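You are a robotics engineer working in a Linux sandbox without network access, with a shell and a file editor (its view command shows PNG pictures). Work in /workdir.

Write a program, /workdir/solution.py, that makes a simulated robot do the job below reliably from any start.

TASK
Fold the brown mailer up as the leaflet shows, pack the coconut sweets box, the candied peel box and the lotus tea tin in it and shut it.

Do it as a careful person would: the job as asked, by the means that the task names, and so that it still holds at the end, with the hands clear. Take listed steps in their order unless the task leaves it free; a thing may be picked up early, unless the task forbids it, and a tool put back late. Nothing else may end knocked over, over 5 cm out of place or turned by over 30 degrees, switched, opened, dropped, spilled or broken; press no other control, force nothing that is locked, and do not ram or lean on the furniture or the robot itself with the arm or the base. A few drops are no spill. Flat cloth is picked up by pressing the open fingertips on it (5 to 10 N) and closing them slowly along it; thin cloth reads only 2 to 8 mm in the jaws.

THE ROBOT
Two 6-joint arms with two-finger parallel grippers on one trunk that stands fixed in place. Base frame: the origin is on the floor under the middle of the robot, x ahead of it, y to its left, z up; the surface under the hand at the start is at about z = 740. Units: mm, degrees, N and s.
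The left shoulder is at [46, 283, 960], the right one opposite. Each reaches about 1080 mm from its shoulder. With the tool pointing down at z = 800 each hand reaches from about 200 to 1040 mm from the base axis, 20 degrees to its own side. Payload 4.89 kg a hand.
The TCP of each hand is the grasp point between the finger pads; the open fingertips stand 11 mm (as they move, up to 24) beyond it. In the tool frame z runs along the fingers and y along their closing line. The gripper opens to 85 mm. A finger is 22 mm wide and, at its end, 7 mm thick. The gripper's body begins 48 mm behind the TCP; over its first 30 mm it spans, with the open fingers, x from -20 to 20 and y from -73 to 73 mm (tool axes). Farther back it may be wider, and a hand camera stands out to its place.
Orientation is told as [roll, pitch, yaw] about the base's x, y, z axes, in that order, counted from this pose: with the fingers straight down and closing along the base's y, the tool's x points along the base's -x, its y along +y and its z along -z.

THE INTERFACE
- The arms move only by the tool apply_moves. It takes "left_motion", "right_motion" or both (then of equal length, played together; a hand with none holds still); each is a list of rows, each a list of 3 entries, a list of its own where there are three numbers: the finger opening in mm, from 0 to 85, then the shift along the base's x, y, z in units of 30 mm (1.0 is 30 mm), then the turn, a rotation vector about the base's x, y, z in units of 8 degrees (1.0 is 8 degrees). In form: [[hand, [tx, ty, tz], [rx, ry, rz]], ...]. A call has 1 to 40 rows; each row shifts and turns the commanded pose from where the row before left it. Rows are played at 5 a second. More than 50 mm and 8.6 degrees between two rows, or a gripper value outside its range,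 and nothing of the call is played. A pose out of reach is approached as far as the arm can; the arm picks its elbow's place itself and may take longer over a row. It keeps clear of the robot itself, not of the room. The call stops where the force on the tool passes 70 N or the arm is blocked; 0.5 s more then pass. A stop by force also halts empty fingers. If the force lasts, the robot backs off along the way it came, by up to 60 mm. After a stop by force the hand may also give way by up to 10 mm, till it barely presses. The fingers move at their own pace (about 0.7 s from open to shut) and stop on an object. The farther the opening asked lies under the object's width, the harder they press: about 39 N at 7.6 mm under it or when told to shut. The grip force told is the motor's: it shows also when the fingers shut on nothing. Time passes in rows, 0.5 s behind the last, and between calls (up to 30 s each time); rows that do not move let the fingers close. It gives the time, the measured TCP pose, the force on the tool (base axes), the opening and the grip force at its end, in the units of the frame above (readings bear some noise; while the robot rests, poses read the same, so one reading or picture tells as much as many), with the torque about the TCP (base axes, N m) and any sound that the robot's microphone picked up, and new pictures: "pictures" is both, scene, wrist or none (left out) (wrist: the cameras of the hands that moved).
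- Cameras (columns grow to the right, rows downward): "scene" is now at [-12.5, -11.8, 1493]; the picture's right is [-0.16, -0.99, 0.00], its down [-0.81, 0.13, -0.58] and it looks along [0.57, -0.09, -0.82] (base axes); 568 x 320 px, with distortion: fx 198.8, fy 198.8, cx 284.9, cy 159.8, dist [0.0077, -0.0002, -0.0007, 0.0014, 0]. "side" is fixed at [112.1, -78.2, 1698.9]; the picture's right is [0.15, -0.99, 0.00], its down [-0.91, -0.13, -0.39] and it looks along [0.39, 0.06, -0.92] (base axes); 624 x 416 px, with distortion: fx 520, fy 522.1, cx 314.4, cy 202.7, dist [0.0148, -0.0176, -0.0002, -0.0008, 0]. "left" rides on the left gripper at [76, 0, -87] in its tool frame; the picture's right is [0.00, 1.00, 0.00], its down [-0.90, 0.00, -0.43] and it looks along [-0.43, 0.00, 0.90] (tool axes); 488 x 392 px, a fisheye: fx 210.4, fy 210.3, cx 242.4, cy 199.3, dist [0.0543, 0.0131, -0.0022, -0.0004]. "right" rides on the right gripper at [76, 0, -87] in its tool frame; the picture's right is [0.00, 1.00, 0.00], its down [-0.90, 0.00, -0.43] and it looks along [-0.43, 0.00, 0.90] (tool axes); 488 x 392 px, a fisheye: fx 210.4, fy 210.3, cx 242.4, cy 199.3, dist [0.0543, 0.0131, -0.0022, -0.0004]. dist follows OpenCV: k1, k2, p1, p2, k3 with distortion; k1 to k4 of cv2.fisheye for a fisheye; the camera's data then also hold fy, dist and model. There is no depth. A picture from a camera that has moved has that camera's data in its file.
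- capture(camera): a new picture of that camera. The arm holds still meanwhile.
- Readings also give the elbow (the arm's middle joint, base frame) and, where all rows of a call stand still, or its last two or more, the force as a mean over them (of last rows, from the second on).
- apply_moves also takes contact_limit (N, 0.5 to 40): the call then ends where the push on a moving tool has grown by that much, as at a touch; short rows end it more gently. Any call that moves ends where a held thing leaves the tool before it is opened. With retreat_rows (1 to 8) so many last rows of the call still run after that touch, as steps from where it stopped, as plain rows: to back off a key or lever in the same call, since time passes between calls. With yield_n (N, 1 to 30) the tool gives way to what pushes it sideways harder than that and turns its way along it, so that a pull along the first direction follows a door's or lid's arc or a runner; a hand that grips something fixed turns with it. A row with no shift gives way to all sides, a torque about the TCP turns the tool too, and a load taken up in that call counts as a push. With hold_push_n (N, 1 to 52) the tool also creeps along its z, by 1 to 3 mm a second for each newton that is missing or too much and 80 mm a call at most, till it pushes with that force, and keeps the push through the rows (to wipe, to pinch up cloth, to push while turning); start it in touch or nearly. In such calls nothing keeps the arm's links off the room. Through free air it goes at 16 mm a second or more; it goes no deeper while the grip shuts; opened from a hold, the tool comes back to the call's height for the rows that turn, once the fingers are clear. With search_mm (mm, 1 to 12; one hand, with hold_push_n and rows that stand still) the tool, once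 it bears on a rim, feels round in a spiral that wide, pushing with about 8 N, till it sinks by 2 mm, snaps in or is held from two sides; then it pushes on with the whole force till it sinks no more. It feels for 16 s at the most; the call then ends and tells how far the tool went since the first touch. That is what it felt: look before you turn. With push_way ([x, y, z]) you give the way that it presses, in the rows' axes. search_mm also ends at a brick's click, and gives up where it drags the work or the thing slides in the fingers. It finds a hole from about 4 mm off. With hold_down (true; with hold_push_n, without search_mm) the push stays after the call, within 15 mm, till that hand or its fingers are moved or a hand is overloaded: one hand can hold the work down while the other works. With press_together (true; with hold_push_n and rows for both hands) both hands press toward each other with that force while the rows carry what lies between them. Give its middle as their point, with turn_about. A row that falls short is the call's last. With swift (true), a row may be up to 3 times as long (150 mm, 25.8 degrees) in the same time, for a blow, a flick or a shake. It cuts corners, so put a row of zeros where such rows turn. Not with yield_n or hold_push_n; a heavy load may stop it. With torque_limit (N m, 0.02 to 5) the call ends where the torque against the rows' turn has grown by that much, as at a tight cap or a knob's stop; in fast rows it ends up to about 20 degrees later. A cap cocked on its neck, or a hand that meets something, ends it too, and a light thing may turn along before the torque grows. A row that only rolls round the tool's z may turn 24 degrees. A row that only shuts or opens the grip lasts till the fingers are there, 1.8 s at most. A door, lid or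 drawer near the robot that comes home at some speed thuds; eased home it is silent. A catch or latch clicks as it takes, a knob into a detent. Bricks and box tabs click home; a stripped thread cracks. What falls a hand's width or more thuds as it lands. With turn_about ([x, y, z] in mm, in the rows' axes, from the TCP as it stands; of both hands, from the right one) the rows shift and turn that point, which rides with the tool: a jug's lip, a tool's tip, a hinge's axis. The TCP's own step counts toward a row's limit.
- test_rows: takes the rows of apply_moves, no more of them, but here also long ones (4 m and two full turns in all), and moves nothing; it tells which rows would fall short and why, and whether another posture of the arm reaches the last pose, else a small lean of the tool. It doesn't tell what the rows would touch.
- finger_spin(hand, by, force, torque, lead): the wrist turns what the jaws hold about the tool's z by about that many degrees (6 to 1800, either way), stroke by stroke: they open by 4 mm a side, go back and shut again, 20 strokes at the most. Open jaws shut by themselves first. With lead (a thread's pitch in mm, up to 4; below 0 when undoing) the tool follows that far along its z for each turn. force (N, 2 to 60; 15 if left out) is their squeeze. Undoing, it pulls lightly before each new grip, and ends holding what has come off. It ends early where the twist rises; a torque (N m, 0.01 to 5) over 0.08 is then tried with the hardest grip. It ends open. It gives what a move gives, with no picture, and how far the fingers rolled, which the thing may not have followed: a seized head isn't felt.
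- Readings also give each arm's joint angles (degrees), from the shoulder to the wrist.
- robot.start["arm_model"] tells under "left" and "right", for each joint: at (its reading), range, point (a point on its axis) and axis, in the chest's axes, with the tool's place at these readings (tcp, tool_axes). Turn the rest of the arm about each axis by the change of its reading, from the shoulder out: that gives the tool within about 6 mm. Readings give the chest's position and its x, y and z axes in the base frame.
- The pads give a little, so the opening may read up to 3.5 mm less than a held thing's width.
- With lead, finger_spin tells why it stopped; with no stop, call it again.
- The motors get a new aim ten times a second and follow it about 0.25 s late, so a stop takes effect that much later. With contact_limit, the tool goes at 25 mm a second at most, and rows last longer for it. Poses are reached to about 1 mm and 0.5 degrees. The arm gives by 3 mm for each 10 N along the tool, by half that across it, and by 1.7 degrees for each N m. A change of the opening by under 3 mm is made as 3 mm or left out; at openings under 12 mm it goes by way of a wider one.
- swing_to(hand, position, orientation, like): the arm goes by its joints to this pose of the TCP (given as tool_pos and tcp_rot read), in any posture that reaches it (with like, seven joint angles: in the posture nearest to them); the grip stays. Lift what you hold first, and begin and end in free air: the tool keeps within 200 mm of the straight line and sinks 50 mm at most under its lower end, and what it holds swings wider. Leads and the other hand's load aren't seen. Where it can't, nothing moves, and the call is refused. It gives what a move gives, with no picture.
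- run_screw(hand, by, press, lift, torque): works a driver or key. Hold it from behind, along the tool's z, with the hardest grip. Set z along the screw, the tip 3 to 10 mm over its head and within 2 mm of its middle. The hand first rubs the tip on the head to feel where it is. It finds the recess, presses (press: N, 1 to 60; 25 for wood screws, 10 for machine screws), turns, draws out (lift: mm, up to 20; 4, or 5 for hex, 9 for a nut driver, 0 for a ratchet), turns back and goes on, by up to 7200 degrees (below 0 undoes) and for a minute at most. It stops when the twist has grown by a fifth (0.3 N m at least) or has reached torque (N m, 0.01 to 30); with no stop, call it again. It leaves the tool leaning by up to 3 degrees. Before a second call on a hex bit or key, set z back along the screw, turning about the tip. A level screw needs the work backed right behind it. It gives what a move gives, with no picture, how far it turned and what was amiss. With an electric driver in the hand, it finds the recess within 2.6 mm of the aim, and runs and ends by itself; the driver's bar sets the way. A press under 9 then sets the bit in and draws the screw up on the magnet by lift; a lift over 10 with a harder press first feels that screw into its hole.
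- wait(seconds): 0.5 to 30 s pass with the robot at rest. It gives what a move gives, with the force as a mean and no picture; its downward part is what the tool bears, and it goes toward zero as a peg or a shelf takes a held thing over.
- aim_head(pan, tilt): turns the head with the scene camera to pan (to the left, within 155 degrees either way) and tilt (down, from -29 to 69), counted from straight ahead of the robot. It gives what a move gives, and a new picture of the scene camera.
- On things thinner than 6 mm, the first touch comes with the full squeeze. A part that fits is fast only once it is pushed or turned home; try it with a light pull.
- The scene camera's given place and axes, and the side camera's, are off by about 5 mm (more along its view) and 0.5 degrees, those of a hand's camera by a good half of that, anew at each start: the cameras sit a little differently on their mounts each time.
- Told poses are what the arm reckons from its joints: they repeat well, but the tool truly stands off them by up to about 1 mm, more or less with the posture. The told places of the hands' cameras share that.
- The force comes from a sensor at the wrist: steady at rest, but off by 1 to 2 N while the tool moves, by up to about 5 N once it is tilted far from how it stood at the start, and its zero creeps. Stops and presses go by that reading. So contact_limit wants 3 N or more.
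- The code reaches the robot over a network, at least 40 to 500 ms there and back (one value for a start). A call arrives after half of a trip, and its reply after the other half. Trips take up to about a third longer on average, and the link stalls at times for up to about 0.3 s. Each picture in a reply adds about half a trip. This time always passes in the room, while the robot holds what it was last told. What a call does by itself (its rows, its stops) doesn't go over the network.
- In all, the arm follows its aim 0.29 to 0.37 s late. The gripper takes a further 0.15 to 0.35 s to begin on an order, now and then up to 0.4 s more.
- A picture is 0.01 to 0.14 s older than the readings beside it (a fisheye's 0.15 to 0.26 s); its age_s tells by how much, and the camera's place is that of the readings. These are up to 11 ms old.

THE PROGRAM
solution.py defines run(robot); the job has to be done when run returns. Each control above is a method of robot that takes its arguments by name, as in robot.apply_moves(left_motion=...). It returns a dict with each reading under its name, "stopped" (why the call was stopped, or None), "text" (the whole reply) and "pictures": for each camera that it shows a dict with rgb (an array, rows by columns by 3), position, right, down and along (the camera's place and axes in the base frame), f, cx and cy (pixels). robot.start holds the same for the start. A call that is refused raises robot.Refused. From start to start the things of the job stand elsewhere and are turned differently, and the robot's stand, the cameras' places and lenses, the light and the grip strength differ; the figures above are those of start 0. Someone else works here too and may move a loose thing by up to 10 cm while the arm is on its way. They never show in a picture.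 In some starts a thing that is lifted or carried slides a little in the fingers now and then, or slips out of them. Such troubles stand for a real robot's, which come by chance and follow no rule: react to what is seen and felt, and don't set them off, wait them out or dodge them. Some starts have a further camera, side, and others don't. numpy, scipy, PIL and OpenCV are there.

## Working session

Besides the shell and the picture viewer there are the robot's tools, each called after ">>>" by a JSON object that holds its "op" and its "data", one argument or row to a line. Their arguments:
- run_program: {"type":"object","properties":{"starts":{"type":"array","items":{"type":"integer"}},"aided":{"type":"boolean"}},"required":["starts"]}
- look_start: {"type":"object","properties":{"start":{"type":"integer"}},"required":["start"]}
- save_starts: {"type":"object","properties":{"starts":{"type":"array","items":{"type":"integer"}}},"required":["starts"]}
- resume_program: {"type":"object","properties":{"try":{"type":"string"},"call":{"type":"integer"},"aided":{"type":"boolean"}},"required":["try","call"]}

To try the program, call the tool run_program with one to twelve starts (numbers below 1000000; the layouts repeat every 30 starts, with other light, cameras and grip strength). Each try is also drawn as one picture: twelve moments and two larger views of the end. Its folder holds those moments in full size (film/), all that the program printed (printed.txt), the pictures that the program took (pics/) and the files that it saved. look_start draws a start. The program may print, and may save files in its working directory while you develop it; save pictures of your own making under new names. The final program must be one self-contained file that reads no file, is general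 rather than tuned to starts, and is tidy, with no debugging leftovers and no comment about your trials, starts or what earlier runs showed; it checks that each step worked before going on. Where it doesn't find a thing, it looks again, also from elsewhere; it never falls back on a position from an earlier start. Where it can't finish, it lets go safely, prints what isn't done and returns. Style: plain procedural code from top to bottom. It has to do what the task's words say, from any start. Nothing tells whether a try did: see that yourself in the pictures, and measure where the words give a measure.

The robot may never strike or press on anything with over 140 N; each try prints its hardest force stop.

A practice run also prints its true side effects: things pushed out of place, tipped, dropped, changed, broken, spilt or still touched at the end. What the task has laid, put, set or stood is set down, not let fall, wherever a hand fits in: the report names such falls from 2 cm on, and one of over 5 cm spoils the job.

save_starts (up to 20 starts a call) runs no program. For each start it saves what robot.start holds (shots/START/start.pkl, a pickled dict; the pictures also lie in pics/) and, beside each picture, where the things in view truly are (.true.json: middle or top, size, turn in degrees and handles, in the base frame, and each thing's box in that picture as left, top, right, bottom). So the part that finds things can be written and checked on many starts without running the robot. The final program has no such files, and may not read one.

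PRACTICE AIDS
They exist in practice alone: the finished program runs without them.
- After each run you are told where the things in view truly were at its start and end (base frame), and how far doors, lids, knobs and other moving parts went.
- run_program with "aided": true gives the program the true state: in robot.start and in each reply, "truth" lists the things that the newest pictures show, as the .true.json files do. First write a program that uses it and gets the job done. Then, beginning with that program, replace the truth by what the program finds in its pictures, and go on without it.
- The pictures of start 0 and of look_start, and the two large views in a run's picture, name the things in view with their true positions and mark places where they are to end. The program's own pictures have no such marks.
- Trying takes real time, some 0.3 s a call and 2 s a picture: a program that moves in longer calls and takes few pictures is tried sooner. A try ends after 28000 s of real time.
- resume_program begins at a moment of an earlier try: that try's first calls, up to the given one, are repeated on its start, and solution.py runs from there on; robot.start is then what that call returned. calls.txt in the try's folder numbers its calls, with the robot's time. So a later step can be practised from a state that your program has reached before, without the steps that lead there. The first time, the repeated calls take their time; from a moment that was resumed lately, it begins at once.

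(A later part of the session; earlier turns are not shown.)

>>> {"op": "run_program", "data": {
  "starts": [140,141,142,143,144,145,146,147,148,149]
}}

```text
start 140: the program ran to its end; ended at 708 s after 399 calls; force stops 0; side effects: none; picture: runs/071_start140/film.png
truly, at the start (base frame, mm): brown mailer middle [532.0, 163.0, 741.0], turned -68.0 degrees; coconut sweets box middle [733.0, 373.0, 751.0], turned -133.0 degrees; brown mailer inside top [535.0, 164.0, 743.0], turned -68.0 degrees; candied peel box middle [521.0, -159.0, 750.0], turned -114.0 degrees; lotus tea tin middle [652.0, -98.0, 752.0], turned -158.0 degrees; brown mailer left back ear middle [558.0, 294.0, 741.0], turned to 0.0 degrees (shut 90.0, open 0.0); brown mailer left lid wing middle [632.0, 313.0, 741.0], turned to 0.0 degrees (shut 90.0, open 0.0); brown mailer left inner wall middle [464.0, 328.0, 741.0], turned to -0.0 degrees (shut 90.0, open 0.0); brown mailer left wall top middle [475.0, 302.0, 741.0], turned to -0.0 degrees (shut 90.0, open 0.0); brown mailer left outer wall middle [486.0, 274.0, 741.0], turned to -0.0 degrees (shut 90.0, open 0.0); drip plate middle [493.0, 501.0, 747.0], turned -90.0 degrees; filter housing middle [596.0, -278.0, 807.0], turned -90.0 degrees; filter housing middle [491.0, -278.0, 807.0], turned -90.0 degrees; brown mailer right inner wall middle [599.0, -3.0, 741.0], turned to 0.0 degrees (shut 90.0, open 0.0); brown mailer back wall middle [602.0, 192.0, 741.0], turned to -0.0 degrees (shut 90.0, open 0.0); brown mailer right wall top middle [588.0, 24.0, 741.0], turned to -0.0 degrees (shut 90.0, open 0.0)
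truly, at the end (base frame, mm): brown mailer middle [531.0, 105.0, 741.0], turned -85.0 degrees; coconut sweets box middle [534.0, 158.0, 754.0], turned -179.0 degrees; brown mailer inside top [535.0, 106.0, 743.0], turned -85.0 degrees; candied peel box middle [534.0, 101.0, 753.0], turned 5.0 degrees; lotus tea tin middle [554.0, 54.0, 755.0], turned -149.0 degrees; brown mailer left wall top middle [523.0, 195.0, 794.0], turned to 93.5 degrees (shut 90.0, open 0.0); brown mailer right wall top middle [538.0, 15.0, 795.0], turned to 89.6 degrees (shut 90.0, open 0.0); brown mailer left lid wing middle [525.0, 186.0, 773.0], turned to 92.9 degrees (shut 90.0, open 0.0); brown mailer left outer wall middle [523.0, 199.0, 768.0], turned to 89.5 degrees (shut 90.0, open 0.0); brown mailer right lid wing middle [538.0, 25.0, 773.0], turned to 93.9 degrees (shut 90.0, open 0.0); brown mailer right outer wall middle [539.0, 12.0, 768.0], turned to 89.5 degrees (shut 90.0, open 0.0); brown mailer left inner wall middle [523.0, 191.0, 768.0], turned to 85.7 degrees (shut 90.0, open 0.0); brown mailer right inner wall middle [538.0, 19.0, 769.0], turned to 89.6 degrees (shut 90.0, open 0.0); brown mailer left back ear middle [550.0, 197.0, 766.0], turned to 89.4 degrees (shut 90.0, open 0.0); brown mailer left front ear middle [495.0, 193.0, 767.0], turned to 89.4 degrees (shut 90.0, open 0.0); brown mailer right back ear middle [566.0, 18.0, 766.0], turned to 89.4 degrees (shut 90.0, open 0.0)
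truly, parts that move: brown mailer left back ear turns from 90 (shut) to 0 (open) degrees: 0 at the start, -30.5 to 140.4 on the way, 89.4 at the end; brown mailer left lid wing turns from 90 (shut) to 0 (open) degrees: 0 at the start, 0 to 158 on the way, 92.9 at the end; brown mailer left inner wall turns from 90 (shut) to 0 (open) degrees: -0 at the start, -0 to 109.7 on the way, 85.7 at the end; brown mailer left wall top turns from 90 (shut) to 0 (open) degrees: -0 at the start, -0.6 to 94.9 on the way, 93.5 at the end; brown mailer left outer wall turns from 90 (shut) to 0 (open) degrees: -0 at the start, -2.2 to 90.5 on the way, 89.5 at the end; brown mailer right inner wall turns from 90 (shut) to 0 (open) degrees: 0 at the start, 0 to 110.5 on the way, 89.6 at the end; brown mailer back wall turns from 90 (shut) to 0 (open) degrees: -0 at the start, -0 to 149 on the way, 91.3 at the end; brown mailer right wall top turns from 90 (shut) to 0 (open) degrees: -0 at the start, -0 to 99.1 on the way, 89.6 at the end
The mailer is folded, packed and shut.

start 141: the program ran to its end; ended at 917 s after 465 calls; force stops 0; side effects: none; picture: runs/071_start141/film.png
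truly, at the start (base frame, mm): brown mailer middle [489.0, 15.0, 741.0], turned -64.0 degrees; coconut sweets box middle [665.0, 279.0, 751.0], turned -148.0 degrees; brown mailer inside top [492.0, 17.0, 743.0], turned -64.0 degrees; candied peel box middle [476.0, -251.0, 750.0], turned -66.0 degrees; lotus tea tin middle [713.0, -262.0, 752.0], turned -129.0 degrees; filter housing middle [546.0, -378.0, 807.0], turned -90.0 degrees; filter housing middle [651.0, -378.0, 807.0], turned -90.0 degrees; filter housing middle [441.0, -378.0, 807.0], turned -90.0 degrees; brown mailer left back ear middle [506.0, 147.0, 741.0], turned to 0.0 degrees (shut 90.0, open 0.0); brown mailer left lid wing middle [578.0, 172.0, 741.0], turned to 0.0 degrees (shut 90.0, open 0.0); brown mailer right inner wall middle [568.0, -145.0, 741.0], turned to 0.0 degrees (shut 90.0, open 0.0); yellow end piece middle [531.0, -458.0, 747.0], turned -90.0 degrees; brown mailer left outer wall middle [436.0, 123.0, 741.0], turned to -0.0 degrees (shut 90.0, open 0.0); brown mailer right wall top middle [555.0, -119.0, 741.0], turned to -0.0 degrees (shut 90.0, open 0.0); brown mailer left wall top middle [422.0, 149.0, 741.0], turned to -0.0 degrees (shut 90.0, open 0.0); brown mailer left inner wall middle [410.0, 175.0, 741.0], turned to -0.0 degrees (shut 90.0, open 0.0)
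truly, at the end (base frame, mm): brown mailer middle [510.0, 8.0, 741.0], turned -84.0 degrees; coconut sweets box middle [508.0, 61.0, 754.0], turned -173.0 degrees; brown mailer inside top [514.0, 8.0, 743.0], turned -84.0 degrees; candied peel box middle [514.0, 3.0, 753.0], turned 6.0 degrees; lotus tea tin middle [530.0, -44.0, 755.0], turned 146.0 degrees; brown mailer left wall top middle [500.0, 97.0, 794.0], turned to 94.0 degrees (shut 90.0, open 0.0); brown mailer right wall top middle [520.0, -82.0, 794.0], turned to 92.7 degrees (shut 90.0, open 0.0); brown mailer left lid wing middle [502.0, 88.0, 773.0], turned to 94.2 degrees (shut 90.0, open 0.0); brown mailer left outer wall middle [500.0, 101.0, 768.0], turned to 89.5 degrees (shut 90.0, open 0.0); brown mailer right lid wing middle [520.0, -72.0, 773.0], turned to 94.7 degrees (shut 90.0, open 0.0); brown mailer right outer wall middle [521.0, -85.0, 768.0], turned to 89.5 degrees (shut 90.0, open 0.0); brown mailer left inner wall middle [500.0, 94.0, 768.0], turned to 85.2 degrees (shut 90.0, open 0.0); brown mailer right inner wall middle [520.0, -78.0, 768.0], turned to 86.5 degrees (shut 90.0, open 0.0); brown mailer left back ear middle [527.0, 100.0, 766.0], turned to 89.4 degrees (shut 90.0, open 0.0); brown mailer left front ear middle [472.0, 94.0, 767.0], turned to 89.4 degrees (shut 90.0, open 0.0); brown mailer right back ear middle [547.0, -79.0, 766.0], turned to 89.4 degrees (shut 90.0, open 0.0)
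truly, parts that move: brown mailer left back ear turns from 90 (shut) to 0 (open) degrees: 0 at the start, -28.9 to 141 on the way, 89.4 at the end; brown mailer left lid wing turns from 90 (shut) to 0 (open) degrees: 0 at the start, 0 to 159.8 on the way, 94.2 at the end; brown mailer right inner wall turns from 90 (shut) to 0 (open) degrees: 0 at the start, 0 to 101.8 on the way, 86.5 at the end; brown mailer left outer wall turns from 90 (shut) to 0 (open) degrees: -0 at the start, -2.5 to 90.4 on the way, 89.5 at the end; brown mailer right wall top turns from 90 (shut) to 0 (open) degrees: -0 at the start, -0 to 99.4 on the way, 92.7 at the end; brown mailer left wall top turns from 90 (shut) to 0 (open) degrees: -0 at the start, -0.6 to 96.7 on the way, 94 at the end; brown mailer left inner wall turns from 90 (shut) to 0 (open) degrees: -0 at the start, -0 to 99.7 on the way, 85.2 at the end; brown mailer tuck flap turns from 90 (shut) to 0 (open) degrees: -0 at the start, -0 to 117.3 on the way, 88.1 at the end
While trying to pack the coconut sweets box: the coconut sweets box does not sit right in the jaws.
The mailer is folded, packed and shut.

start 142: the program ran to its end; ended at 955 s after 449 calls; force stops 0; side effects: none; picture: runs/071_start142/film.png
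truly, at the start (base frame, mm): brown mailer middle [472.0, 62.0, 741.0], turned -90.0 degrees; coconut sweets box middle [584.0, 263.0, 751.0], turned -98.0 degrees; brown mailer inside top [476.0, 62.0, 743.0], turned -90.0 degrees; candied peel box middle [431.0, -229.0, 750.0], turned 89.0 degrees; lotus tea tin middle [684.0, -155.0, 752.0], turned -23.0 degrees; filter housing middle [651.0, -328.0, 807.0], turned -90.0 degrees; filter housing middle [546.0, -328.0, 807.0], turned -90.0 degrees; brown mailer left inner wall middle [471.0, 241.0, 741.0], turned to -0.0 degrees (shut 90.0, open 0.0); brown mailer left back ear middle [546.0, 173.0, 741.0], turned to 0.0 degrees (shut 90.0, open 0.0); brown mailer left lid wing middle [621.0, 163.0, 741.0], turned to 0.0 degrees (shut 90.0, open 0.0); brown mailer left wall top middle [471.0, 212.0, 741.0], turned to -0.0 degrees (shut 90.0, open 0.0); brown mailer left outer wall middle [472.0, 182.0, 741.0], turned to -0.0 degrees (shut 90.0, open 0.0); yellow end piece middle [621.0, -408.0, 747.0], turned -90.0 degrees; drip plate middle [443.0, 451.0, 747.0], turned -90.0 degrees; filter housing middle [441.0, -328.0, 807.0], turned -90.0 degrees; bamboo tray middle [613.0, 516.0, 750.0], turned -90.0 degrees
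truly, at the end (base frame, mm): brown mailer middle [511.0, 58.0, 741.0], turned -87.0 degrees; coconut sweets box middle [510.0, 110.0, 754.0], turned 0.0 degrees; brown mailer inside top [515.0, 58.0, 743.0], turned -87.0 degrees; candied peel box middle [516.0, 56.0, 753.0], turned -178.0 degrees; lotus tea tin middle [535.0, 5.0, 755.0], turned -22.0 degrees; brown mailer left wall top middle [506.0, 148.0, 794.0], turned to 92.7 degrees (shut 90.0, open 0.0); brown mailer right wall top middle [516.0, -32.0, 795.0], turned to 90.3 degrees (shut 90.0, open 0.0); brown mailer left lid wing middle [508.0, 139.0, 773.0], turned to 94.2 degrees (shut 90.0, open 0.0); brown mailer left outer wall middle [506.0, 152.0, 768.0], turned to 89.5 degrees (shut 90.0, open 0.0); brown mailer right lid wing middle [516.0, -22.0, 773.0], turned to 94.6 degrees (shut 90.0, open 0.0); brown mailer right outer wall middle [516.0, -35.0, 768.0], turned to 89.5 degrees (shut 90.0, open 0.0); brown mailer left inner wall middle [506.0, 144.0, 768.0], turned to 86.5 degrees (shut 90.0, open 0.0); brown mailer right inner wall middle [516.0, -28.0, 769.0], turned to 88.9 degrees (shut 90.0, open 0.0); brown mailer left back ear middle [533.0, 150.0, 766.0], turned to 89.4 degrees (shut 90.0, open 0.0); brown mailer right back ear middle [543.0, -30.0, 766.0], turned to 89.4 degrees (shut 90.0, open 0.0); brown mailer left front ear middle [478.0, 147.0, 767.0], turned to 89.4 degrees (shut 90.0, open 0.0)
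truly, parts that move: brown mailer left inner wall turns from 90 (shut) to 0 (open) degrees: -0 at the start, -0 to 102 on the way, 86.5 at the end; brown mailer left back ear turns from 90 (shut) to 0 (open) degrees: 0 at the start, -30.5 to 140.8 on the way, 89.4 at the end; brown mailer left lid wing turns from 90 (shut) to 0 (open) degrees: 0 at the start, -0.6 to 159.7 on the way, 94.2 at the end; brown mailer left wall top turns from 90 (shut) to 0 (open) degrees: -0 at the start, -0.6 to 98.3 on the way, 92.7 at the end; brown mailer left outer wall turns from 90 (shut) to 0 (open) degrees: -0 at the start, -0.7 to 90.3 on the way, 89.5 at the end; brown mailer lid turns from 90 (shut) to 0 (open) degrees: -0 at the start, -17.3 to 91.5 on the way, 91.5 at the end; brown mailer tuck flap turns from 90 (shut) to 0 (open) degrees: -0 at the start, -0.2 to 114.9 on the way, 88 at the end; brown mailer right lid wing turns from 90 (shut) to 0 (open) degrees: 0 at the start, 0 to 160 on the way, 94.6 at the end
While trying to pack the candied peel box: it slipped out of the fingers.
The mailer is folded, packed and shut.

start 143: the program ran to its end; ended at 1075 s after 521 calls; force stops 0; side effects: none; picture: runs/071_start143/film.png
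truly, at the start (base frame, mm): brown mailer middle [488.0, -7.0, 741.0], turned -76.0 degrees; coconut sweets box middle [436.0, 235.0, 751.0], turned -6.0 degrees; brown mailer inside top [492.0, -6.0, 743.0], turned -76.0 degrees; candied peel box middle [487.0, -282.0, 750.0], turned -120.0 degrees; lotus tea tin middle [687.0, -229.0, 752.0], turned 28.0 degrees; filter housing middle [651.0, -378.0, 807.0], turned -90.0 degrees; filter housing middle [546.0, -378.0, 807.0], turned -90.0 degrees; filter housing middle [441.0, -378.0, 807.0], turned -90.0 degrees; brown mailer left back ear middle [533.0, 119.0, 741.0], turned to 0.0 degrees (shut 90.0, open 0.0); brown mailer left lid wing middle [609.0, 128.0, 741.0], turned to 0.0 degrees (shut 90.0, open 0.0); brown mailer left outer wall middle [459.0, 109.0, 741.0], turned to -0.0 degrees (shut 90.0, open 0.0); brown mailer left wall top middle [451.0, 138.0, 741.0], turned to -0.0 degrees (shut 90.0, open 0.0); brown mailer left inner wall middle [444.0, 166.0, 741.0], turned to -0.0 degrees (shut 90.0, open 0.0); brown mailer back wall middle [562.0, 12.0, 741.0], turned to -0.0 degrees (shut 90.0, open 0.0); brown mailer lid middle [633.0, 30.0, 741.0], turned to -0.0 degrees (shut 90.0, open 0.0); yellow end piece middle [621.0, -458.0, 747.0], turned -90.0 degrees
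truly, at the end (base frame, mm): brown mailer middle [512.0, 9.0, 741.0], turned -85.0 degrees; coconut sweets box middle [511.0, 62.0, 754.0], turned 1.0 degrees; brown mailer inside top [516.0, 10.0, 743.0], turned -85.0 degrees; candied peel box middle [517.0, 6.0, 753.0], turned 4.0 degrees; lotus tea tin middle [536.0, -42.0, 755.0], turned 34.0 degrees; brown mailer left wall top middle [504.0, 99.0, 794.0], turned to 92.5 degrees (shut 90.0, open 0.0); brown mailer right wall top middle [520.0, -81.0, 794.0], turned to 92.8 degrees (shut 90.0, open 0.0); brown mailer left lid wing middle [506.0, 89.0, 773.0], turned to 95.9 degrees (shut 90.0, open 0.0); brown mailer left outer wall middle [504.0, 102.0, 768.0], turned to 89.5 degrees (shut 90.0, open 0.0); brown mailer right lid wing middle [520.0, -71.0, 773.0], turned to 93.1 degrees (shut 90.0, open 0.0); brown mailer right outer wall middle [520.0, -84.0, 768.0], turned to 89.5 degrees (shut 90.0, open 0.0); brown mailer left inner wall middle [505.0, 95.0, 769.0], turned to 86.8 degrees (shut 90.0, open 0.0); brown mailer right inner wall middle [520.0, -77.0, 768.0], turned to 86.4 degrees (shut 90.0, open 0.0); brown mailer left back ear middle [531.0, 101.0, 766.0], turned to 89.4 degrees (shut 90.0, open 0.0); brown mailer left front ear middle [476.0, 97.0, 767.0], turned to 89.4 degrees (shut 90.0, open 0.0); brown mailer right back ear middle [547.0, -78.0, 766.0], turned to 89.4 degrees (shut 90.0, open 0.0)
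truly, parts that move: brown mailer left back ear turns from 90 (shut) to 0 (open) degrees: 0 at the start, -27.8 to 142.4 on the way, 89.4 at the end; brown mailer left lid wing turns from 90 (shut) to 0 (open) degrees: 0 at the start, -0.8 to 162.3 on the way, 95.9 at the end; brown mailer left outer wall turns from 90 (shut) to 0 (open) degrees: -0 at the start, -1.4 to 90.5 on the way, 89.5 at the end; brown mailer left wall top turns from 90 (shut) to 0 (open) degrees: -0 at the start, -0.6 to 97.9 on the way, 92.5 at the end; brown mailer left inner wall turns from 90 (shut) to 0 (open) degrees: -0 at the start, -0 to 109.6 on the way, 86.8 at the end; brown mailer back wall turns from 90 (shut) to 0 (open) degrees: -0 at the start, -0 to 148.2 on the way, 91.4 at the end; brown mailer lid turns from 90 (shut) to 0 (open) degrees: -0 at the start, -18.1 to 91.5 on the way, 91.4 at the end; brown mailer right back ear turns from 90 (shut) to 0 (open) degrees: 0 at the start, -27.8 to 140.3 on the way, 89.4 at the end
While trying to pack the lotus tea tin: it has slid in the fingers.
While trying to pack the lotus tea tin: the fingers came down on the lotus tea tin.
While trying to pack the candied peel box: it slipped out of the fingers.
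The mailer is folded, packed and shut.

start 144: the program ran to its end; ended at 714 s after 385 calls; force stops 0; side effects: none; picture: runs/071_start144/film.png
truly, at the start (base frame, mm): brown mailer middle [497.0, -14.0, 741.0], turned -96.0 degrees; coconut sweets box middle [672.0, 166.0, 751.0], turned -99.0 degrees; brown mailer inside top [501.0, -15.0, 743.0], turned -96.0 degrees; candied peel box middle [593.0, -337.0, 750.0], turned -134.0 degrees; lotus tea tin middle [578.0, -244.0, 752.0], turned -123.0 degrees; filter housing middle [651.0, -428.0, 807.0], turned -90.0 degrees; filter housing middle [546.0, -428.0, 807.0], turned -90.0 degrees; brown mailer left back ear middle [582.0, 88.0, 741.0], turned to 0.0 degrees (shut 90.0, open 0.0); brown mailer left outer wall middle [510.0, 105.0, 741.0], turned to -0.0 degrees (shut 90.0, open 0.0); brown mailer left wall top middle [513.0, 135.0, 741.0], turned to -0.0 degrees (shut 90.0, open 0.0); brown mailer left inner wall middle [516.0, 163.0, 741.0], turned to -0.0 degrees (shut 90.0, open 0.0); filter housing middle [441.0, -428.0, 807.0], turned -90.0 degrees; yellow end piece middle [621.0, -508.0, 747.0], turned -90.0 degrees; brown mailer left lid wing middle [657.0, 70.0, 741.0], turned to 0.0 degrees (shut 90.0, open 0.0); brown mailer left front ear middle [435.0, 104.0, 741.0], turned to -0.0 degrees (shut 90.0, open 0.0); brown mailer back wall middle [572.0, -23.0, 741.0], turned to -0.0 degrees (shut 90.0, open 0.0)
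truly, at the end (base frame, mm): brown mailer middle [511.0, -40.0, 741.0], turned -85.0 degrees; coconut sweets box middle [512.0, 12.0, 754.0], turned -178.0 degrees; brown mailer inside top [515.0, -40.0, 743.0], turned -85.0 degrees; candied peel box middle [518.0, -44.0, 753.0], turned 5.0 degrees; lotus tea tin middle [534.0, -92.0, 755.0], turned -116.0 degrees; brown mailer left wall top middle [503.0, 50.0, 794.0], turned to 90.8 degrees (shut 90.0, open 0.0); brown mailer right wall top middle [519.0, -130.0, 794.0], turned to 93.3 degrees (shut 90.0, open 0.0); brown mailer left lid wing middle [505.0, 40.0, 773.0], turned to 93.8 degrees (shut 90.0, open 0.0); brown mailer left outer wall middle [503.0, 53.0, 768.0], turned to 89.5 degrees (shut 90.0, open 0.0); brown mailer right lid wing middle [519.0, -120.0, 773.0], turned to 94.3 degrees (shut 90.0, open 0.0); brown mailer right outer wall middle [520.0, -133.0, 768.0], turned to 89.5 degrees (shut 90.0, open 0.0); brown mailer left inner wall middle [503.0, 46.0, 769.0], turned to 88.4 degrees (shut 90.0, open 0.0); brown mailer right inner wall middle [519.0, -126.0, 768.0], turned to 85.9 degrees (shut 90.0, open 0.0); brown mailer left back ear middle [530.0, 52.0, 766.0], turned to 89.4 degrees (shut 90.0, open 0.0); brown mailer right back ear middle [547.0, -127.0, 766.0], turned to 89.4 degrees (shut 90.0, open 0.0); brown mailer left front ear middle [475.0, 47.0, 767.0], turned to 89.4 degrees (shut 90.0, open 0.0)
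truly, parts that move: brown mailer left back ear turns from 90 (shut) to 0 (open) degrees: 0 at the start, -32 to 140.5 on the way, 89.4 at the end; brown mailer left outer wall turns from 90 (shut) to 0 (open) degrees: -0 at the start, -1.4 to 90.4 on the way, 89.5 at the end; brown mailer left wall top turns from 90 (shut) to 0 (open) degrees: -0 at the start, -0.6 to 97.5 on the way, 90.8 at the end; brown mailer left inner wall turns from 90 (shut) to 0 (open) degrees: -0 at the start, -0 to 99.6 on the way, 88.4 at the end; brown mailer left lid wing turns from 90 (shut) to 0 (open) degrees: 0 at the start, 0 to 159.2 on the way, 93.8 at the end; brown mailer left front ear turns from 90 (shut) to 0 (open) degrees: -0 at the start, -12.3 to 147.4 on the way, 89.4 at the end; brown mailer back wall turns from 90 (shut) to 0 (open) degrees: -0 at the start, -0 to 149.4 on the way, 91.3 at the end; brown mailer right lid wing turns from 90 (shut) to 0 (open) degrees: 0 at the start, 0 to 160 on the way, 94.3 at the end
The mailer is folded, packed and shut.

start 145: the program ran to its end; ended at 736 s after 396 calls; force stops 0; side effects: none; picture: runs/071_start145/film.png
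truly, at the start (base frame, mm): brown mailer middle [570.0, 54.0, 741.0], turned -100.0 degrees; coconut sweets box middle [618.0, 325.0, 751.0], turned 143.0 degrees; brown mailer inside top [574.0, 53.0, 743.0], turned -100.0 degrees; candied peel box middle [532.0, -205.0, 750.0], turned -4.0 degrees; lotus tea tin middle [708.0, -189.0, 752.0], turned -164.0 degrees; filter housing middle [646.0, -328.0, 807.0], turned -90.0 degrees; filter housing middle [541.0, -328.0, 807.0], turned -90.0 degrees; filter housing middle [751.0, -328.0, 807.0], turned -90.0 degrees; brown mailer left front ear middle [516.0, 176.0, 741.0], turned to -0.0 degrees (shut 90.0, open 0.0); yellow end piece middle [631.0, -408.0, 747.0], turned -90.0 degrees; brown mailer left wall top middle [595.0, 202.0, 741.0], turned to -0.0 degrees (shut 90.0, open 0.0); brown mailer left inner wall middle [600.0, 230.0, 741.0], turned to -0.0 degrees (shut 90.0, open 0.0); brown mailer left outer wall middle [590.0, 172.0, 741.0], turned to -0.0 degrees (shut 90.0, open 0.0); yellow end piece middle [721.0, -408.0, 747.0], turned -90.0 degrees; yellow end piece middle [541.0, -408.0, 747.0], turned -90.0 degrees; brown mailer front wall middle [496.0, 67.0, 741.0], turned to 0.0 degrees (shut 90.0, open 0.0)
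truly, at the end (base frame, mm): brown mailer middle [580.0, 58.0, 741.0], turned -85.0 degrees; coconut sweets box middle [579.0, 110.0, 754.0], turned -179.0 degrees; brown mailer inside top [584.0, 58.0, 743.0], turned -85.0 degrees; candied peel box middle [581.0, 53.0, 753.0], turned 5.0 degrees; lotus tea tin middle [600.0, 6.0, 755.0], turned -165.0 degrees; brown mailer left wall top middle [571.0, 147.0, 794.0], turned to 91.0 degrees (shut 90.0, open 0.0); brown mailer right wall top middle [588.0, -32.0, 795.0], turned to 90.1 degrees (shut 90.0, open 0.0); brown mailer left lid wing middle [573.0, 137.0, 773.0], turned to 95.4 degrees (shut 90.0, open 0.0); brown mailer left outer wall middle [571.0, 151.0, 768.0], turned to 89.5 degrees (shut 90.0, open 0.0); brown mailer right lid wing middle [588.0, -23.0, 773.0], turned to 94.0 degrees (shut 90.0, open 0.0); brown mailer right outer wall middle [589.0, -36.0, 768.0], turned to 89.5 degrees (shut 90.0, open 0.0); brown mailer left inner wall middle [571.0, 144.0, 769.0], turned to 88.3 degrees (shut 90.0, open 0.0); brown mailer right inner wall middle [588.0, -28.0, 769.0], turned to 89.1 degrees (shut 90.0, open 0.0); brown mailer left back ear middle [598.0, 150.0, 766.0], turned to 89.4 degrees (shut 90.0, open 0.0); brown mailer left front ear middle [543.0, 145.0, 767.0], turned to 89.4 degrees (shut 90.0, open 0.0); brown mailer right back ear middle [615.0, -30.0, 766.0], turned to 89.4 degrees (shut 90.0, open 0.0)
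truly, parts that move: brown mailer left front ear turns from 90 (shut) to 0 (open) degrees: -0 at the start, -6.8 to 147.6 on the way, 89.4 at the end; brown mailer left wall top turns from 90 (shut) to 0 (open) degrees: -0 at the start, -0.5 to 98.7 on the way, 91 at the end; brown mailer left inner wall turns from 90 (shut) to 0 (open) degrees: -0 at the start, -0 to 109.8 on the way, 88.3 at the end; brown mailer left outer wall turns from 90 (shut) to 0 (open) degrees: -0 at the start, -1.5 to 90.4 on the way, 89.5 at the end; brown mailer front wall turns from 90 (shut) to 0 (open) degrees: 0 at the start, -2.8 to 137.9 on the way, 89.1 at the end; brown mailer left back ear turns from 90 (shut) to 0 (open) degrees: 0 at the start, -33.2 to 142.3 on the way, 89.4 at the end; brown mailer right back ear turns from 90 (shut) to 0 (open) degrees: 0 at the start, -33.2 to 144 on the way, 89.4 at the end; brown mailer left lid wing turns from 90 (shut) to 0 (open) degrees: 0 at the start, -1.3 to 161.9 on the way, 95.4 at the end
The mailer is folded, packed and shut.

start 146: the program ran to its end; ended at 790 s after 443 calls; force stops 0; side effects: none; picture: runs/071_start146/film.png
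truly, at the start (base frame, mm): brown mailer middle [511.0, -62.0, 741.0], turned -105.0 degrees; coconut sweets box middle [646.0, 203.0, 751.0], turned -109.0 degrees; brown mailer inside top [515.0, -63.0, 743.0], turned -105.0 degrees; candied peel box middle [750.0, -348.0, 750.0], turned 168.0 degrees; lotus tea tin middle [624.0, -323.0, 752.0], turned -127.0 degrees; filter housing middle [596.0, -428.0, 807.0], turned -90.0 degrees; filter housing middle [701.0, -428.0, 807.0], turned -90.0 degrees; filter housing middle [491.0, -428.0, 807.0], turned -90.0 degrees; brown mailer left back ear middle [612.0, 26.0, 741.0], turned to 0.0 degrees (shut 90.0, open 0.0); yellow end piece middle [581.0, -508.0, 747.0], turned -90.0 degrees; yellow end piece middle [671.0, -508.0, 747.0], turned -90.0 degrees; brown mailer left inner wall middle [558.0, 111.0, 741.0], turned to -0.0 degrees (shut 90.0, open 0.0); brown mailer left wall top middle [551.0, 83.0, 741.0], turned to -0.0 degrees (shut 90.0, open 0.0); brown mailer left lid wing middle [683.0, -4.0, 741.0], turned to 0.0 degrees (shut 90.0, open 0.0); brown mailer left outer wall middle [543.0, 54.0, 741.0], turned to -0.0 degrees (shut 90.0, open 0.0); yellow end piece middle [491.0, -508.0, 747.0], turned -90.0 degrees
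truly, at the end (base frame, mm): brown mailer middle [529.0, -45.0, 741.0], turned -86.0 degrees; coconut sweets box middle [528.0, 7.0, 754.0], turned 0.0 degrees; brown mailer inside top [533.0, -45.0, 743.0], turned -86.0 degrees; candied peel box middle [532.0, -51.0, 753.0], turned -177.0 degrees; lotus tea tin middle [550.0, -98.0, 755.0], turned -75.0 degrees; brown mailer left wall top middle [523.0, 45.0, 794.0], turned to 91.7 degrees (shut 90.0, open 0.0); brown mailer right wall top middle [534.0, -135.0, 794.0], turned to 90.7 degrees (shut 90.0, open 0.0); brown mailer left lid wing middle [525.0, 35.0, 773.0], turned to 94.8 degrees (shut 90.0, open 0.0); brown mailer left outer wall middle [523.0, 48.0, 768.0], turned to 89.5 degrees (shut 90.0, open 0.0); brown mailer right lid wing middle [534.0, -126.0, 773.0], turned to 92.5 degrees (shut 90.0, open 0.0); brown mailer right outer wall middle [534.0, -138.0, 768.0], turned to 89.5 degrees (shut 90.0, open 0.0); brown mailer left inner wall middle [523.0, 41.0, 769.0], turned to 87.5 degrees (shut 90.0, open 0.0); brown mailer right inner wall middle [534.0, -131.0, 769.0], turned to 88.5 degrees (shut 90.0, open 0.0); brown mailer left back ear middle [550.0, 47.0, 766.0], turned to 89.4 degrees (shut 90.0, open 0.0); brown mailer left front ear middle [495.0, 43.0, 767.0], turned to 89.4 degrees (shut 90.0, open 0.0); brown mailer right back ear middle [561.0, -133.0, 766.0], turned to 89.4 degrees (shut 90.0, open 0.0)
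truly, parts that move: brown mailer left back ear turns from 90 (shut) to 0 (open) degrees: 0 at the start, -28.1 to 143.2 on the way, 89.4 at the end; brown mailer left inner wall turns from 90 (shut) to 0 (open) degrees: -0 at the start, -0 to 100.2 on the way, 87.5 at the end; brown mailer left wall top turns from 90 (shut) to 0 (open) degrees: -0 at the start, -0.5 to 94.2 on the way, 91.7 at the end; brown mailer left lid wing turns from 90 (shut) to 0 (open) degrees: 0 at the start, 0 to 160.9 on the way, 94.8 at the end; brown mailer left outer wall turns from 90 (shut) to 0 (open) degrees: -0 at the start, -1.5 to 90.5 on the way, 89.5 at the end; brown mailer right lid wing turns from 90 (shut) to 0 (open) degrees: 0 at the start, 0 to 157.5 on the way, 92.5 at the end; brown mailer lid turns from 90 (shut) to 0 (open) degrees: -0 at the start, -17.1 to 91.5 on the way, 91.5 at the end; brown mailer back wall turns from 90 (shut) to 0 (open) degrees: -0 at the start, -0 to 148.4 on the way, 91.3 at the end
While trying to pack the candied peel box: the candied peel box does not sit right in the jaws.
The mailer is folded, packed and shut.

start 147: the program ran to its end; ended at 923 s after 412 calls; force stops 0; side effects: none; picture: runs/071_start147/film.png
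truly, at the start (base frame, mm): brown mailer middle [500.0, -18.0, 741.0], turned -84.0 degrees; coconut sweets box middle [670.0, 196.0, 751.0], turned -147.0 degrees; brown mailer inside top [504.0, -17.0, 743.0], turned -84.0 degrees; candied peel box middle [649.0, -286.0, 750.0], turned -164.0 degrees; lotus tea tin middle [698.0, -179.0, 752.0], turned 126.0 degrees; filter housing middle [546.0, -378.0, 807.0], turned -90.0 degrees; filter housing middle [441.0, -378.0, 807.0], turned -90.0 degrees; filter housing middle [651.0, -378.0, 807.0], turned -90.0 degrees; yellow end piece middle [531.0, -458.0, 747.0], turned -90.0 degrees; yellow end piece middle [441.0, -458.0, 747.0], turned -90.0 degrees; brown mailer right inner wall middle [519.0, -195.0, 741.0], turned to 0.0 degrees (shut 90.0, open 0.0); yellow end piece middle [621.0, -458.0, 747.0], turned -90.0 degrees; brown mailer right wall top middle [516.0, -167.0, 741.0], turned to -0.0 degrees (shut 90.0, open 0.0); brown mailer left lid wing middle [639.0, 99.0, 741.0], turned to 0.0 degrees (shut 90.0, open 0.0); brown mailer left back ear middle [562.0, 101.0, 741.0], turned to 0.0 degrees (shut 90.0, open 0.0); brown mailer right outer wall middle [513.0, -137.0, 741.0], turned to -0.0 degrees (shut 90.0, open 0.0)
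truly, at the end (base frame, mm): brown mailer middle [512.0, 7.0, 741.0], turned -87.0 degrees; coconut sweets box middle [513.0, 59.0, 754.0], turned 175.0 degrees; brown mailer inside top [516.0, 7.0, 743.0], turned -87.0 degrees; candied peel box middle [516.0, 1.0, 753.0], turned -177.0 degrees; lotus tea tin middle [533.0, -46.0, 755.0], turned 157.0 degrees; brown mailer left wall top middle [508.0, 97.0, 794.0], turned to 92.4 degrees (shut 90.0, open 0.0); brown mailer right wall top middle [517.0, -83.0, 795.0], turned to 88.9 degrees (shut 90.0, open 0.0); brown mailer left lid wing middle [509.0, 87.0, 773.0], turned to 94.0 degrees (shut 90.0, open 0.0); brown mailer left outer wall middle [507.0, 100.0, 768.0], turned to 89.5 degrees (shut 90.0, open 0.0); brown mailer right lid wing middle [517.0, -73.0, 773.0], turned to 95.2 degrees (shut 90.0, open 0.0); brown mailer right outer wall middle [517.0, -87.0, 768.0], turned to 89.5 degrees (shut 90.0, open 0.0); brown mailer left inner wall middle [508.0, 93.0, 769.0], turned to 86.8 degrees (shut 90.0, open 0.0); brown mailer right inner wall middle [517.0, -79.0, 769.0], turned to 90.4 degrees (shut 90.0, open 0.0); brown mailer left back ear middle [535.0, 98.0, 766.0], turned to 89.4 degrees (shut 90.0, open 0.0); brown mailer left front ear middle [479.0, 95.0, 767.0], turned to 89.4 degrees (shut 90.0, open 0.0); brown mailer right back ear middle [544.0, -82.0, 766.0], turned to 89.4 degrees (shut 90.0, open 0.0)
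truly, parts that move: brown mailer right inner wall turns from 90 (shut) to 0 (open) degrees: 0 at the start, 0 to 109.8 on the way, 90.4 at the end; brown mailer right wall top turns from 90 (shut) to 0 (open) degrees: -0 at the start, -0 to 98.6 on the way, 88.9 at the end; brown mailer left lid wing turns from 90 (shut) to 0 (open) degrees: 0 at the start, -5.5 to 158.9 on the way, 94 at the end; brown mailer left back ear turns from 90 (shut) to 0 (open) degrees: 0 at the start, -39 to 144.3 on the way, 89.4 at the end; brown mailer right outer wall turns from 90 (shut) to 0 (open) degrees: -0 at the start, -1.8 to 90 on the way, 89.5 at the end; brown mailer right lid wing turns from 90 (shut) to 0 (open) degrees: 0 at the start, 0 to 160.8 on the way, 95.2 at the end; brown mailer right back ear turns from 90 (shut) to 0 (open) degrees: 0 at the start, -39 to 140.2 on the way, 89.4 at the end; brown mailer lid turns from 90 (shut) to 0 (open) degrees: -0 at the start, -17.8 to 91.5 on the way, 91.5 at the end
The mailer is folded, packed and shut.

start 148: the program ran to its end; ended at 740 s after 415 calls; force stops 0; side effects: none; picture: runs/071_start148/film.png
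truly, at the start (base frame, mm): brown mailer middle [419.0, 56.0, 741.0], turned -98.0 degrees; coconut sweets box middle [605.0, 248.0, 751.0], turned 115.0 degrees; brown mailer inside top [423.0, 56.0, 743.0], turned -98.0 degrees; candied peel box middle [600.0, -237.0, 750.0], turned -50.0 degrees; lotus tea tin middle [493.0, -183.0, 752.0], turned -46.0 degrees; filter housing middle [601.0, -328.0, 807.0], turned -90.0 degrees; filter housing middle [496.0, -328.0, 807.0], turned -90.0 degrees; yellow end piece middle [571.0, -408.0, 747.0], turned -90.0 degrees; yellow end piece middle [481.0, -408.0, 747.0], turned -90.0 degrees; filter housing middle [391.0, -328.0, 807.0], turned -90.0 degrees; bamboo tray middle [563.0, 516.0, 750.0], turned -90.0 degrees; leaflet middle [798.0, -630.0, 873.0], turned -90.0 degrees; leaflet middle [796.0, 621.0, 873.0], turned -90.0 degrees; brown mailer left lid wing middle [581.0, 136.0, 741.0], turned to 0.0 degrees (shut 90.0, open 0.0); leaflet middle [798.0, 60.0, 873.0], turned -90.0 degrees; red sealing ring middle [454.0, -534.0, 760.0], turned -90.0 degrees
truly, at the end (base frame, mm): brown mailer middle [509.0, 57.0, 741.0], turned -85.0 degrees; coconut sweets box middle [510.0, 111.0, 754.0], turned -178.0 degrees; brown mailer inside top [513.0, 58.0, 743.0], turned -85.0 degrees; candied peel box middle [513.0, 54.0, 753.0], turned 4.0 degrees; lotus tea tin middle [535.0, 7.0, 755.0], turned -36.0 degrees; brown mailer left wall top middle [502.0, 147.0, 794.0], turned to 92.2 degrees (shut 90.0, open 0.0); brown mailer right wall top middle [517.0, -33.0, 794.0], turned to 91.9 degrees (shut 90.0, open 0.0); brown mailer left lid wing middle [504.0, 137.0, 773.0], turned to 95.3 degrees (shut 90.0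, open 0.0); brown mailer left outer wall middle [502.0, 151.0, 768.0], turned to 89.5 degrees (shut 90.0, open 0.0); brown mailer right lid wing middle [517.0, -23.0, 773.0], turned to 93.6 degrees (shut 90.0, open 0.0); brown mailer right outer wall middle [517.0, -36.0, 768.0], turned to 89.5 degrees (shut 90.0, open 0.0); brown mailer left inner wall middle [502.0, 144.0, 769.0], turned to 87.0 degrees (shut 90.0, open 0.0); brown mailer left back ear middle [529.0, 149.0, 766.0], turned to 89.4 degrees (shut 90.0, open 0.0); brown mailer right inner wall middle [516.0, -29.0, 769.0], turned to 87.3 degrees (shut 90.0, open 0.0); brown mailer left front ear middle [474.0, 145.0, 767.0], turned to 89.4 degrees (shut 90.0, open 0.0); brown mailer right back ear middle [544.0, -30.0, 766.0], turned to 89.4 degrees (shut 90.0, open 0.0)
truly, parts that move: brown mailer left lid wing turns from 90 (shut) to 0 (open) degrees: 0 at the start, -0.3 to 161.8 on the way, 95.3 at the end; brown mailer right lid wing turns from 90 (shut) to 0 (open) degrees: 0 at the start, 0 to 158.9 on the way, 93.6 at the end; brown mailer tuck flap turns from 90 (shut) to 0 (open) degrees: -0 at the start, -0.4 to 117.6 on the way, 88.1 at the end; brown mailer left back ear turns from 90 (shut) to 0 (open) degrees: 0 at the start, -36.1 to 141.1 on the way, 89.4 at the end; brown mailer lid turns from 90 (shut) to 0 (open) degrees: -0 at the start, -17.8 to 91.4 on the way, 91.4 at the end; brown mailer back wall turns from 90 (shut) to 0 (open) degrees: -0 at the start, -0 to 150.5 on the way, 91.5 at the end; brown mailer right back ear turns from 90 (shut) to 0 (open) degrees: 0 at the start, -36.1 to 143 on the way, 89.4 at the end; brown mailer left outer wall turns from 90 (shut)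 to 0 (open) degrees: -0 at the start, -2.9 to 90.4 on the way, 89.5 at the end
The mailer is folded, packed and shut.

start 149: the program ran to its end; ended at 828 s after 420 calls; force stops 0; side effects: none; picture: runs/071_start149/film.png
truly, at the start (base frame, mm): brown mailer middle [521.0, -11.0, 741.0], turned -105.0 degrees; coconut sweets box middle [622.0, 247.0, 751.0], turned 154.0 degrees; brown mailer inside top [525.0, -12.0, 743.0], turned -105.0 degrees; candied peel box middle [596.0, -264.0, 750.0], turned 10.0 degrees; lotus tea tin middle [729.0, -227.0, 752.0], turned 29.0 degrees; filter housing middle [491.0, -428.0, 807.0], turned -90.0 degrees; brown mailer right inner wall middle [476.0, -184.0, 741.0], turned to 0.0 degrees (shut 90.0, open 0.0); brown mailer right wall top middle [483.0, -156.0, 741.0], turned to -0.0 degrees (shut 90.0, open 0.0); filter housing middle [596.0, -428.0, 807.0], turned -90.0 degrees; brown mailer right back ear middle [565.0, -137.0, 741.0], turned to 0.0 degrees (shut 90.0, open 0.0); brown mailer right outer wall middle [491.0, -127.0, 741.0], turned to -0.0 degrees (shut 90.0, open 0.0); brown mailer left inner wall middle [566.0, 162.0, 741.0], turned to -0.0 degrees (shut 90.0, open 0.0); brown mailer right lid wing middle [641.0, -146.0, 741.0], turned to 0.0 degrees (shut 90.0, open 0.0); brown mailer right front ear middle [421.0, -100.0, 741.0], turned to -0.0 degrees (shut 90.0, open 0.0); brown mailer left wall top middle [559.0, 134.0, 741.0], turned to -0.0 degrees (shut 90.0, open 0.0); drip plate middle [493.0, 351.0, 747.0], turned -90.0 degrees
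truly, at the end (base frame, mm): brown mailer middle [528.0, -44.0, 741.0], turned -85.0 degrees; coconut sweets box middle [525.0, 9.0, 754.0], turned -176.0 degrees; brown mailer inside top [532.0, -43.0, 743.0], turned -85.0 degrees; candied peel box middle [532.0, -48.0, 753.0], turned 5.0 degrees; lotus tea tin middle [550.0, -95.0, 755.0], turned 37.0 degrees; brown mailer left wall top middle [519.0, 46.0, 795.0], turned to 89.8 degrees (shut 90.0, open 0.0); brown mailer right wall top middle [536.0, -133.0, 794.0], turned to 92.2 degrees (shut 90.0, open 0.0); brown mailer left lid wing middle [521.0, 37.0, 773.0], turned to 94.7 degrees (shut 90.0, open 0.0); brown mailer left outer wall middle [519.0, 50.0, 768.0], turned to 89.5 degrees (shut 90.0, open 0.0); brown mailer right lid wing middle [536.0, -124.0, 773.0], turned to 94.0 degrees (shut 90.0, open 0.0); brown mailer right outer wall middle [537.0, -137.0, 768.0], turned to 89.5 degrees (shut 90.0, open 0.0); brown mailer left inner wall middle [520.0, 42.0, 769.0], turned to 89.4 degrees (shut 90.0, open 0.0); brown mailer right inner wall middle [536.0, -130.0, 769.0], turned to 87.1 degrees (shut 90.0, open 0.0); brown mailer left back ear middle [546.0, 49.0, 766.0], turned to 89.4 degrees (shut 90.0, open 0.0); brown mailer right back ear middle [563.0, -131.0, 766.0], turned to 89.4 degrees (shut 90.0, open 0.0); brown mailer left front ear middle [491.0, 44.0, 767.0], turned to 89.4 degrees (shut 90.0, open 0.0)
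truly, parts that move: brown mailer right inner wall turns from 90 (shut) to 0 (open) degrees: 0 at the start, 0 to 109.6 on the way, 87.1 at the end; brown mailer right wall top turns from 90 (shut) to 0 (open) degrees: -0 at the start, -0.1 to 98.8 on the way, 92.2 at the end; brown mailer right back ear turns from 90 (shut) to 0 (open) degrees: 0 at the start, -28.7 to 143.1 on the way, 89.4 at the end; brown mailer right outer wall turns from 90 (shut) to 0 (open) degrees: -0 at the start, -2.2 to 90.4 on the way, 89.5 at the end; brown mailer left inner wall turns from 90 (shut) to 0 (open) degrees: -0 at the start, -0 to 109.2 on the way, 89.4 at the end; brown mailer right lid wing turns from 90 (shut) to 0 (open) degrees: 0 at the start, 0 to 159.4 on the way, 94 at the end; brown mailer right front ear turns from 90 (shut) to 0 (open) degrees: -0 at the start, -12.5 to 144.5 on the way, 89.4 at the end; brown mailer left wall top turns from 90 (shut) to 0 (open) degrees: -0 at the start, -0.5 to 96 on the way, 89.8 at the end
The mailer is folded, packed and shut.
```

```bash
cd /workdir && cmp solution.py runs/071_start149/solution.py && echo same file; cat runs/069*/printed.txt runs/07[01]*/printed.txt | sed -E 's/While trying to [^:]*: //; s/(lotus tea tin|coconut sweets box|candied peel box)/GOOD/' | sort | uniq -c; echo tries with a retry: $(grep -l 'While trying' runs/069*/printed.txt runs/07[01]*/printed.txt | wc -l); for s in 142 143; do echo == $s; grep -n -i 'left the tool' runs/071_start$s/calls.txt | tail -4 | cut -c1-220; done; head -3 runs/071_start142/calls.txt | cut -c1-220
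python3 - <<'E'
import glob, ast
from PIL import Image, ImageDraw
ds=sorted(glob.glob('runs/069*')+glob.glob('runs/07[01]*'))
W,H=250,190
M=Image.new('RGB',(6*W,5*H))
for i,d in enumerate(ds):
    im=Image.open(sorted(glob.glob(d+'/pics/*_left.png')+glob.glob(d+'/pics/*_right.png'),key=lambda f:int(f.split('/')[-1].split('_')[0]))[-1]).convert('RGB').resize((W,H))
    ImageDraw.Draw(im).text((3,3),d[-3:],fill=(255,255,0)); M.paste(im,(i%6*W,i//6*H))
M.save('dev/ends_069_071.png')
src=open('solution.py').read(); t=ast.parse(src)
used={n.id for n in ast.walk(t) if isinstance(n,ast.Name) and isinstance(n.ctx,ast.Load)}
defs=[n.name for n in ast.walk(t) if isinstance(n,(ast.FunctionDef,ast.ClassDef))]+[n.id for b in t.body if isinstance(b,ast.Assign) for x in b.targets for n in ast.walk(x) if isinstance(n,ast.Name)]
print('unused:',[d for d in defs if d not in used],'longest line',max(map(len,src.split('\n'))))
E
```

```text
same file
     30 The mailer is folded, packed and shut.
      3 it has slid in the fingers.
      2 it slipped out of the fingers.
      9 the GOOD does not sit right in the jaws.
      3 the fingers came down on the GOOD.
tries with a retry: 14
== 142
== 143
1 2.0 s apply_moves
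2 3.4 s wait
3 3.9 s capture
unused: ['run'] longest line 116
```

View /workdir/dev/ends_069_071.png

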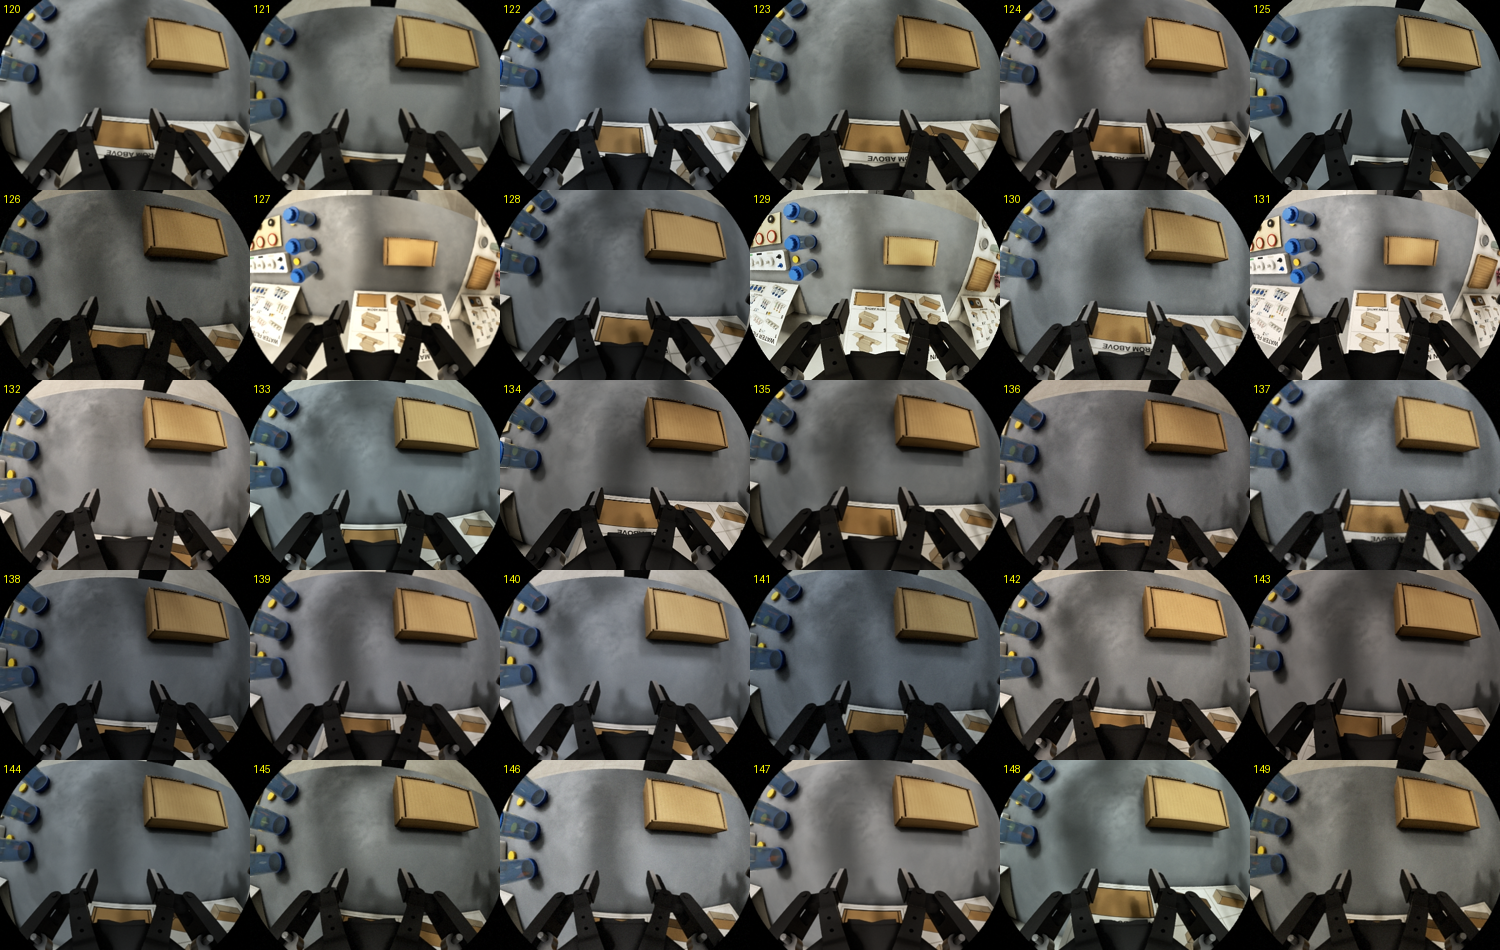

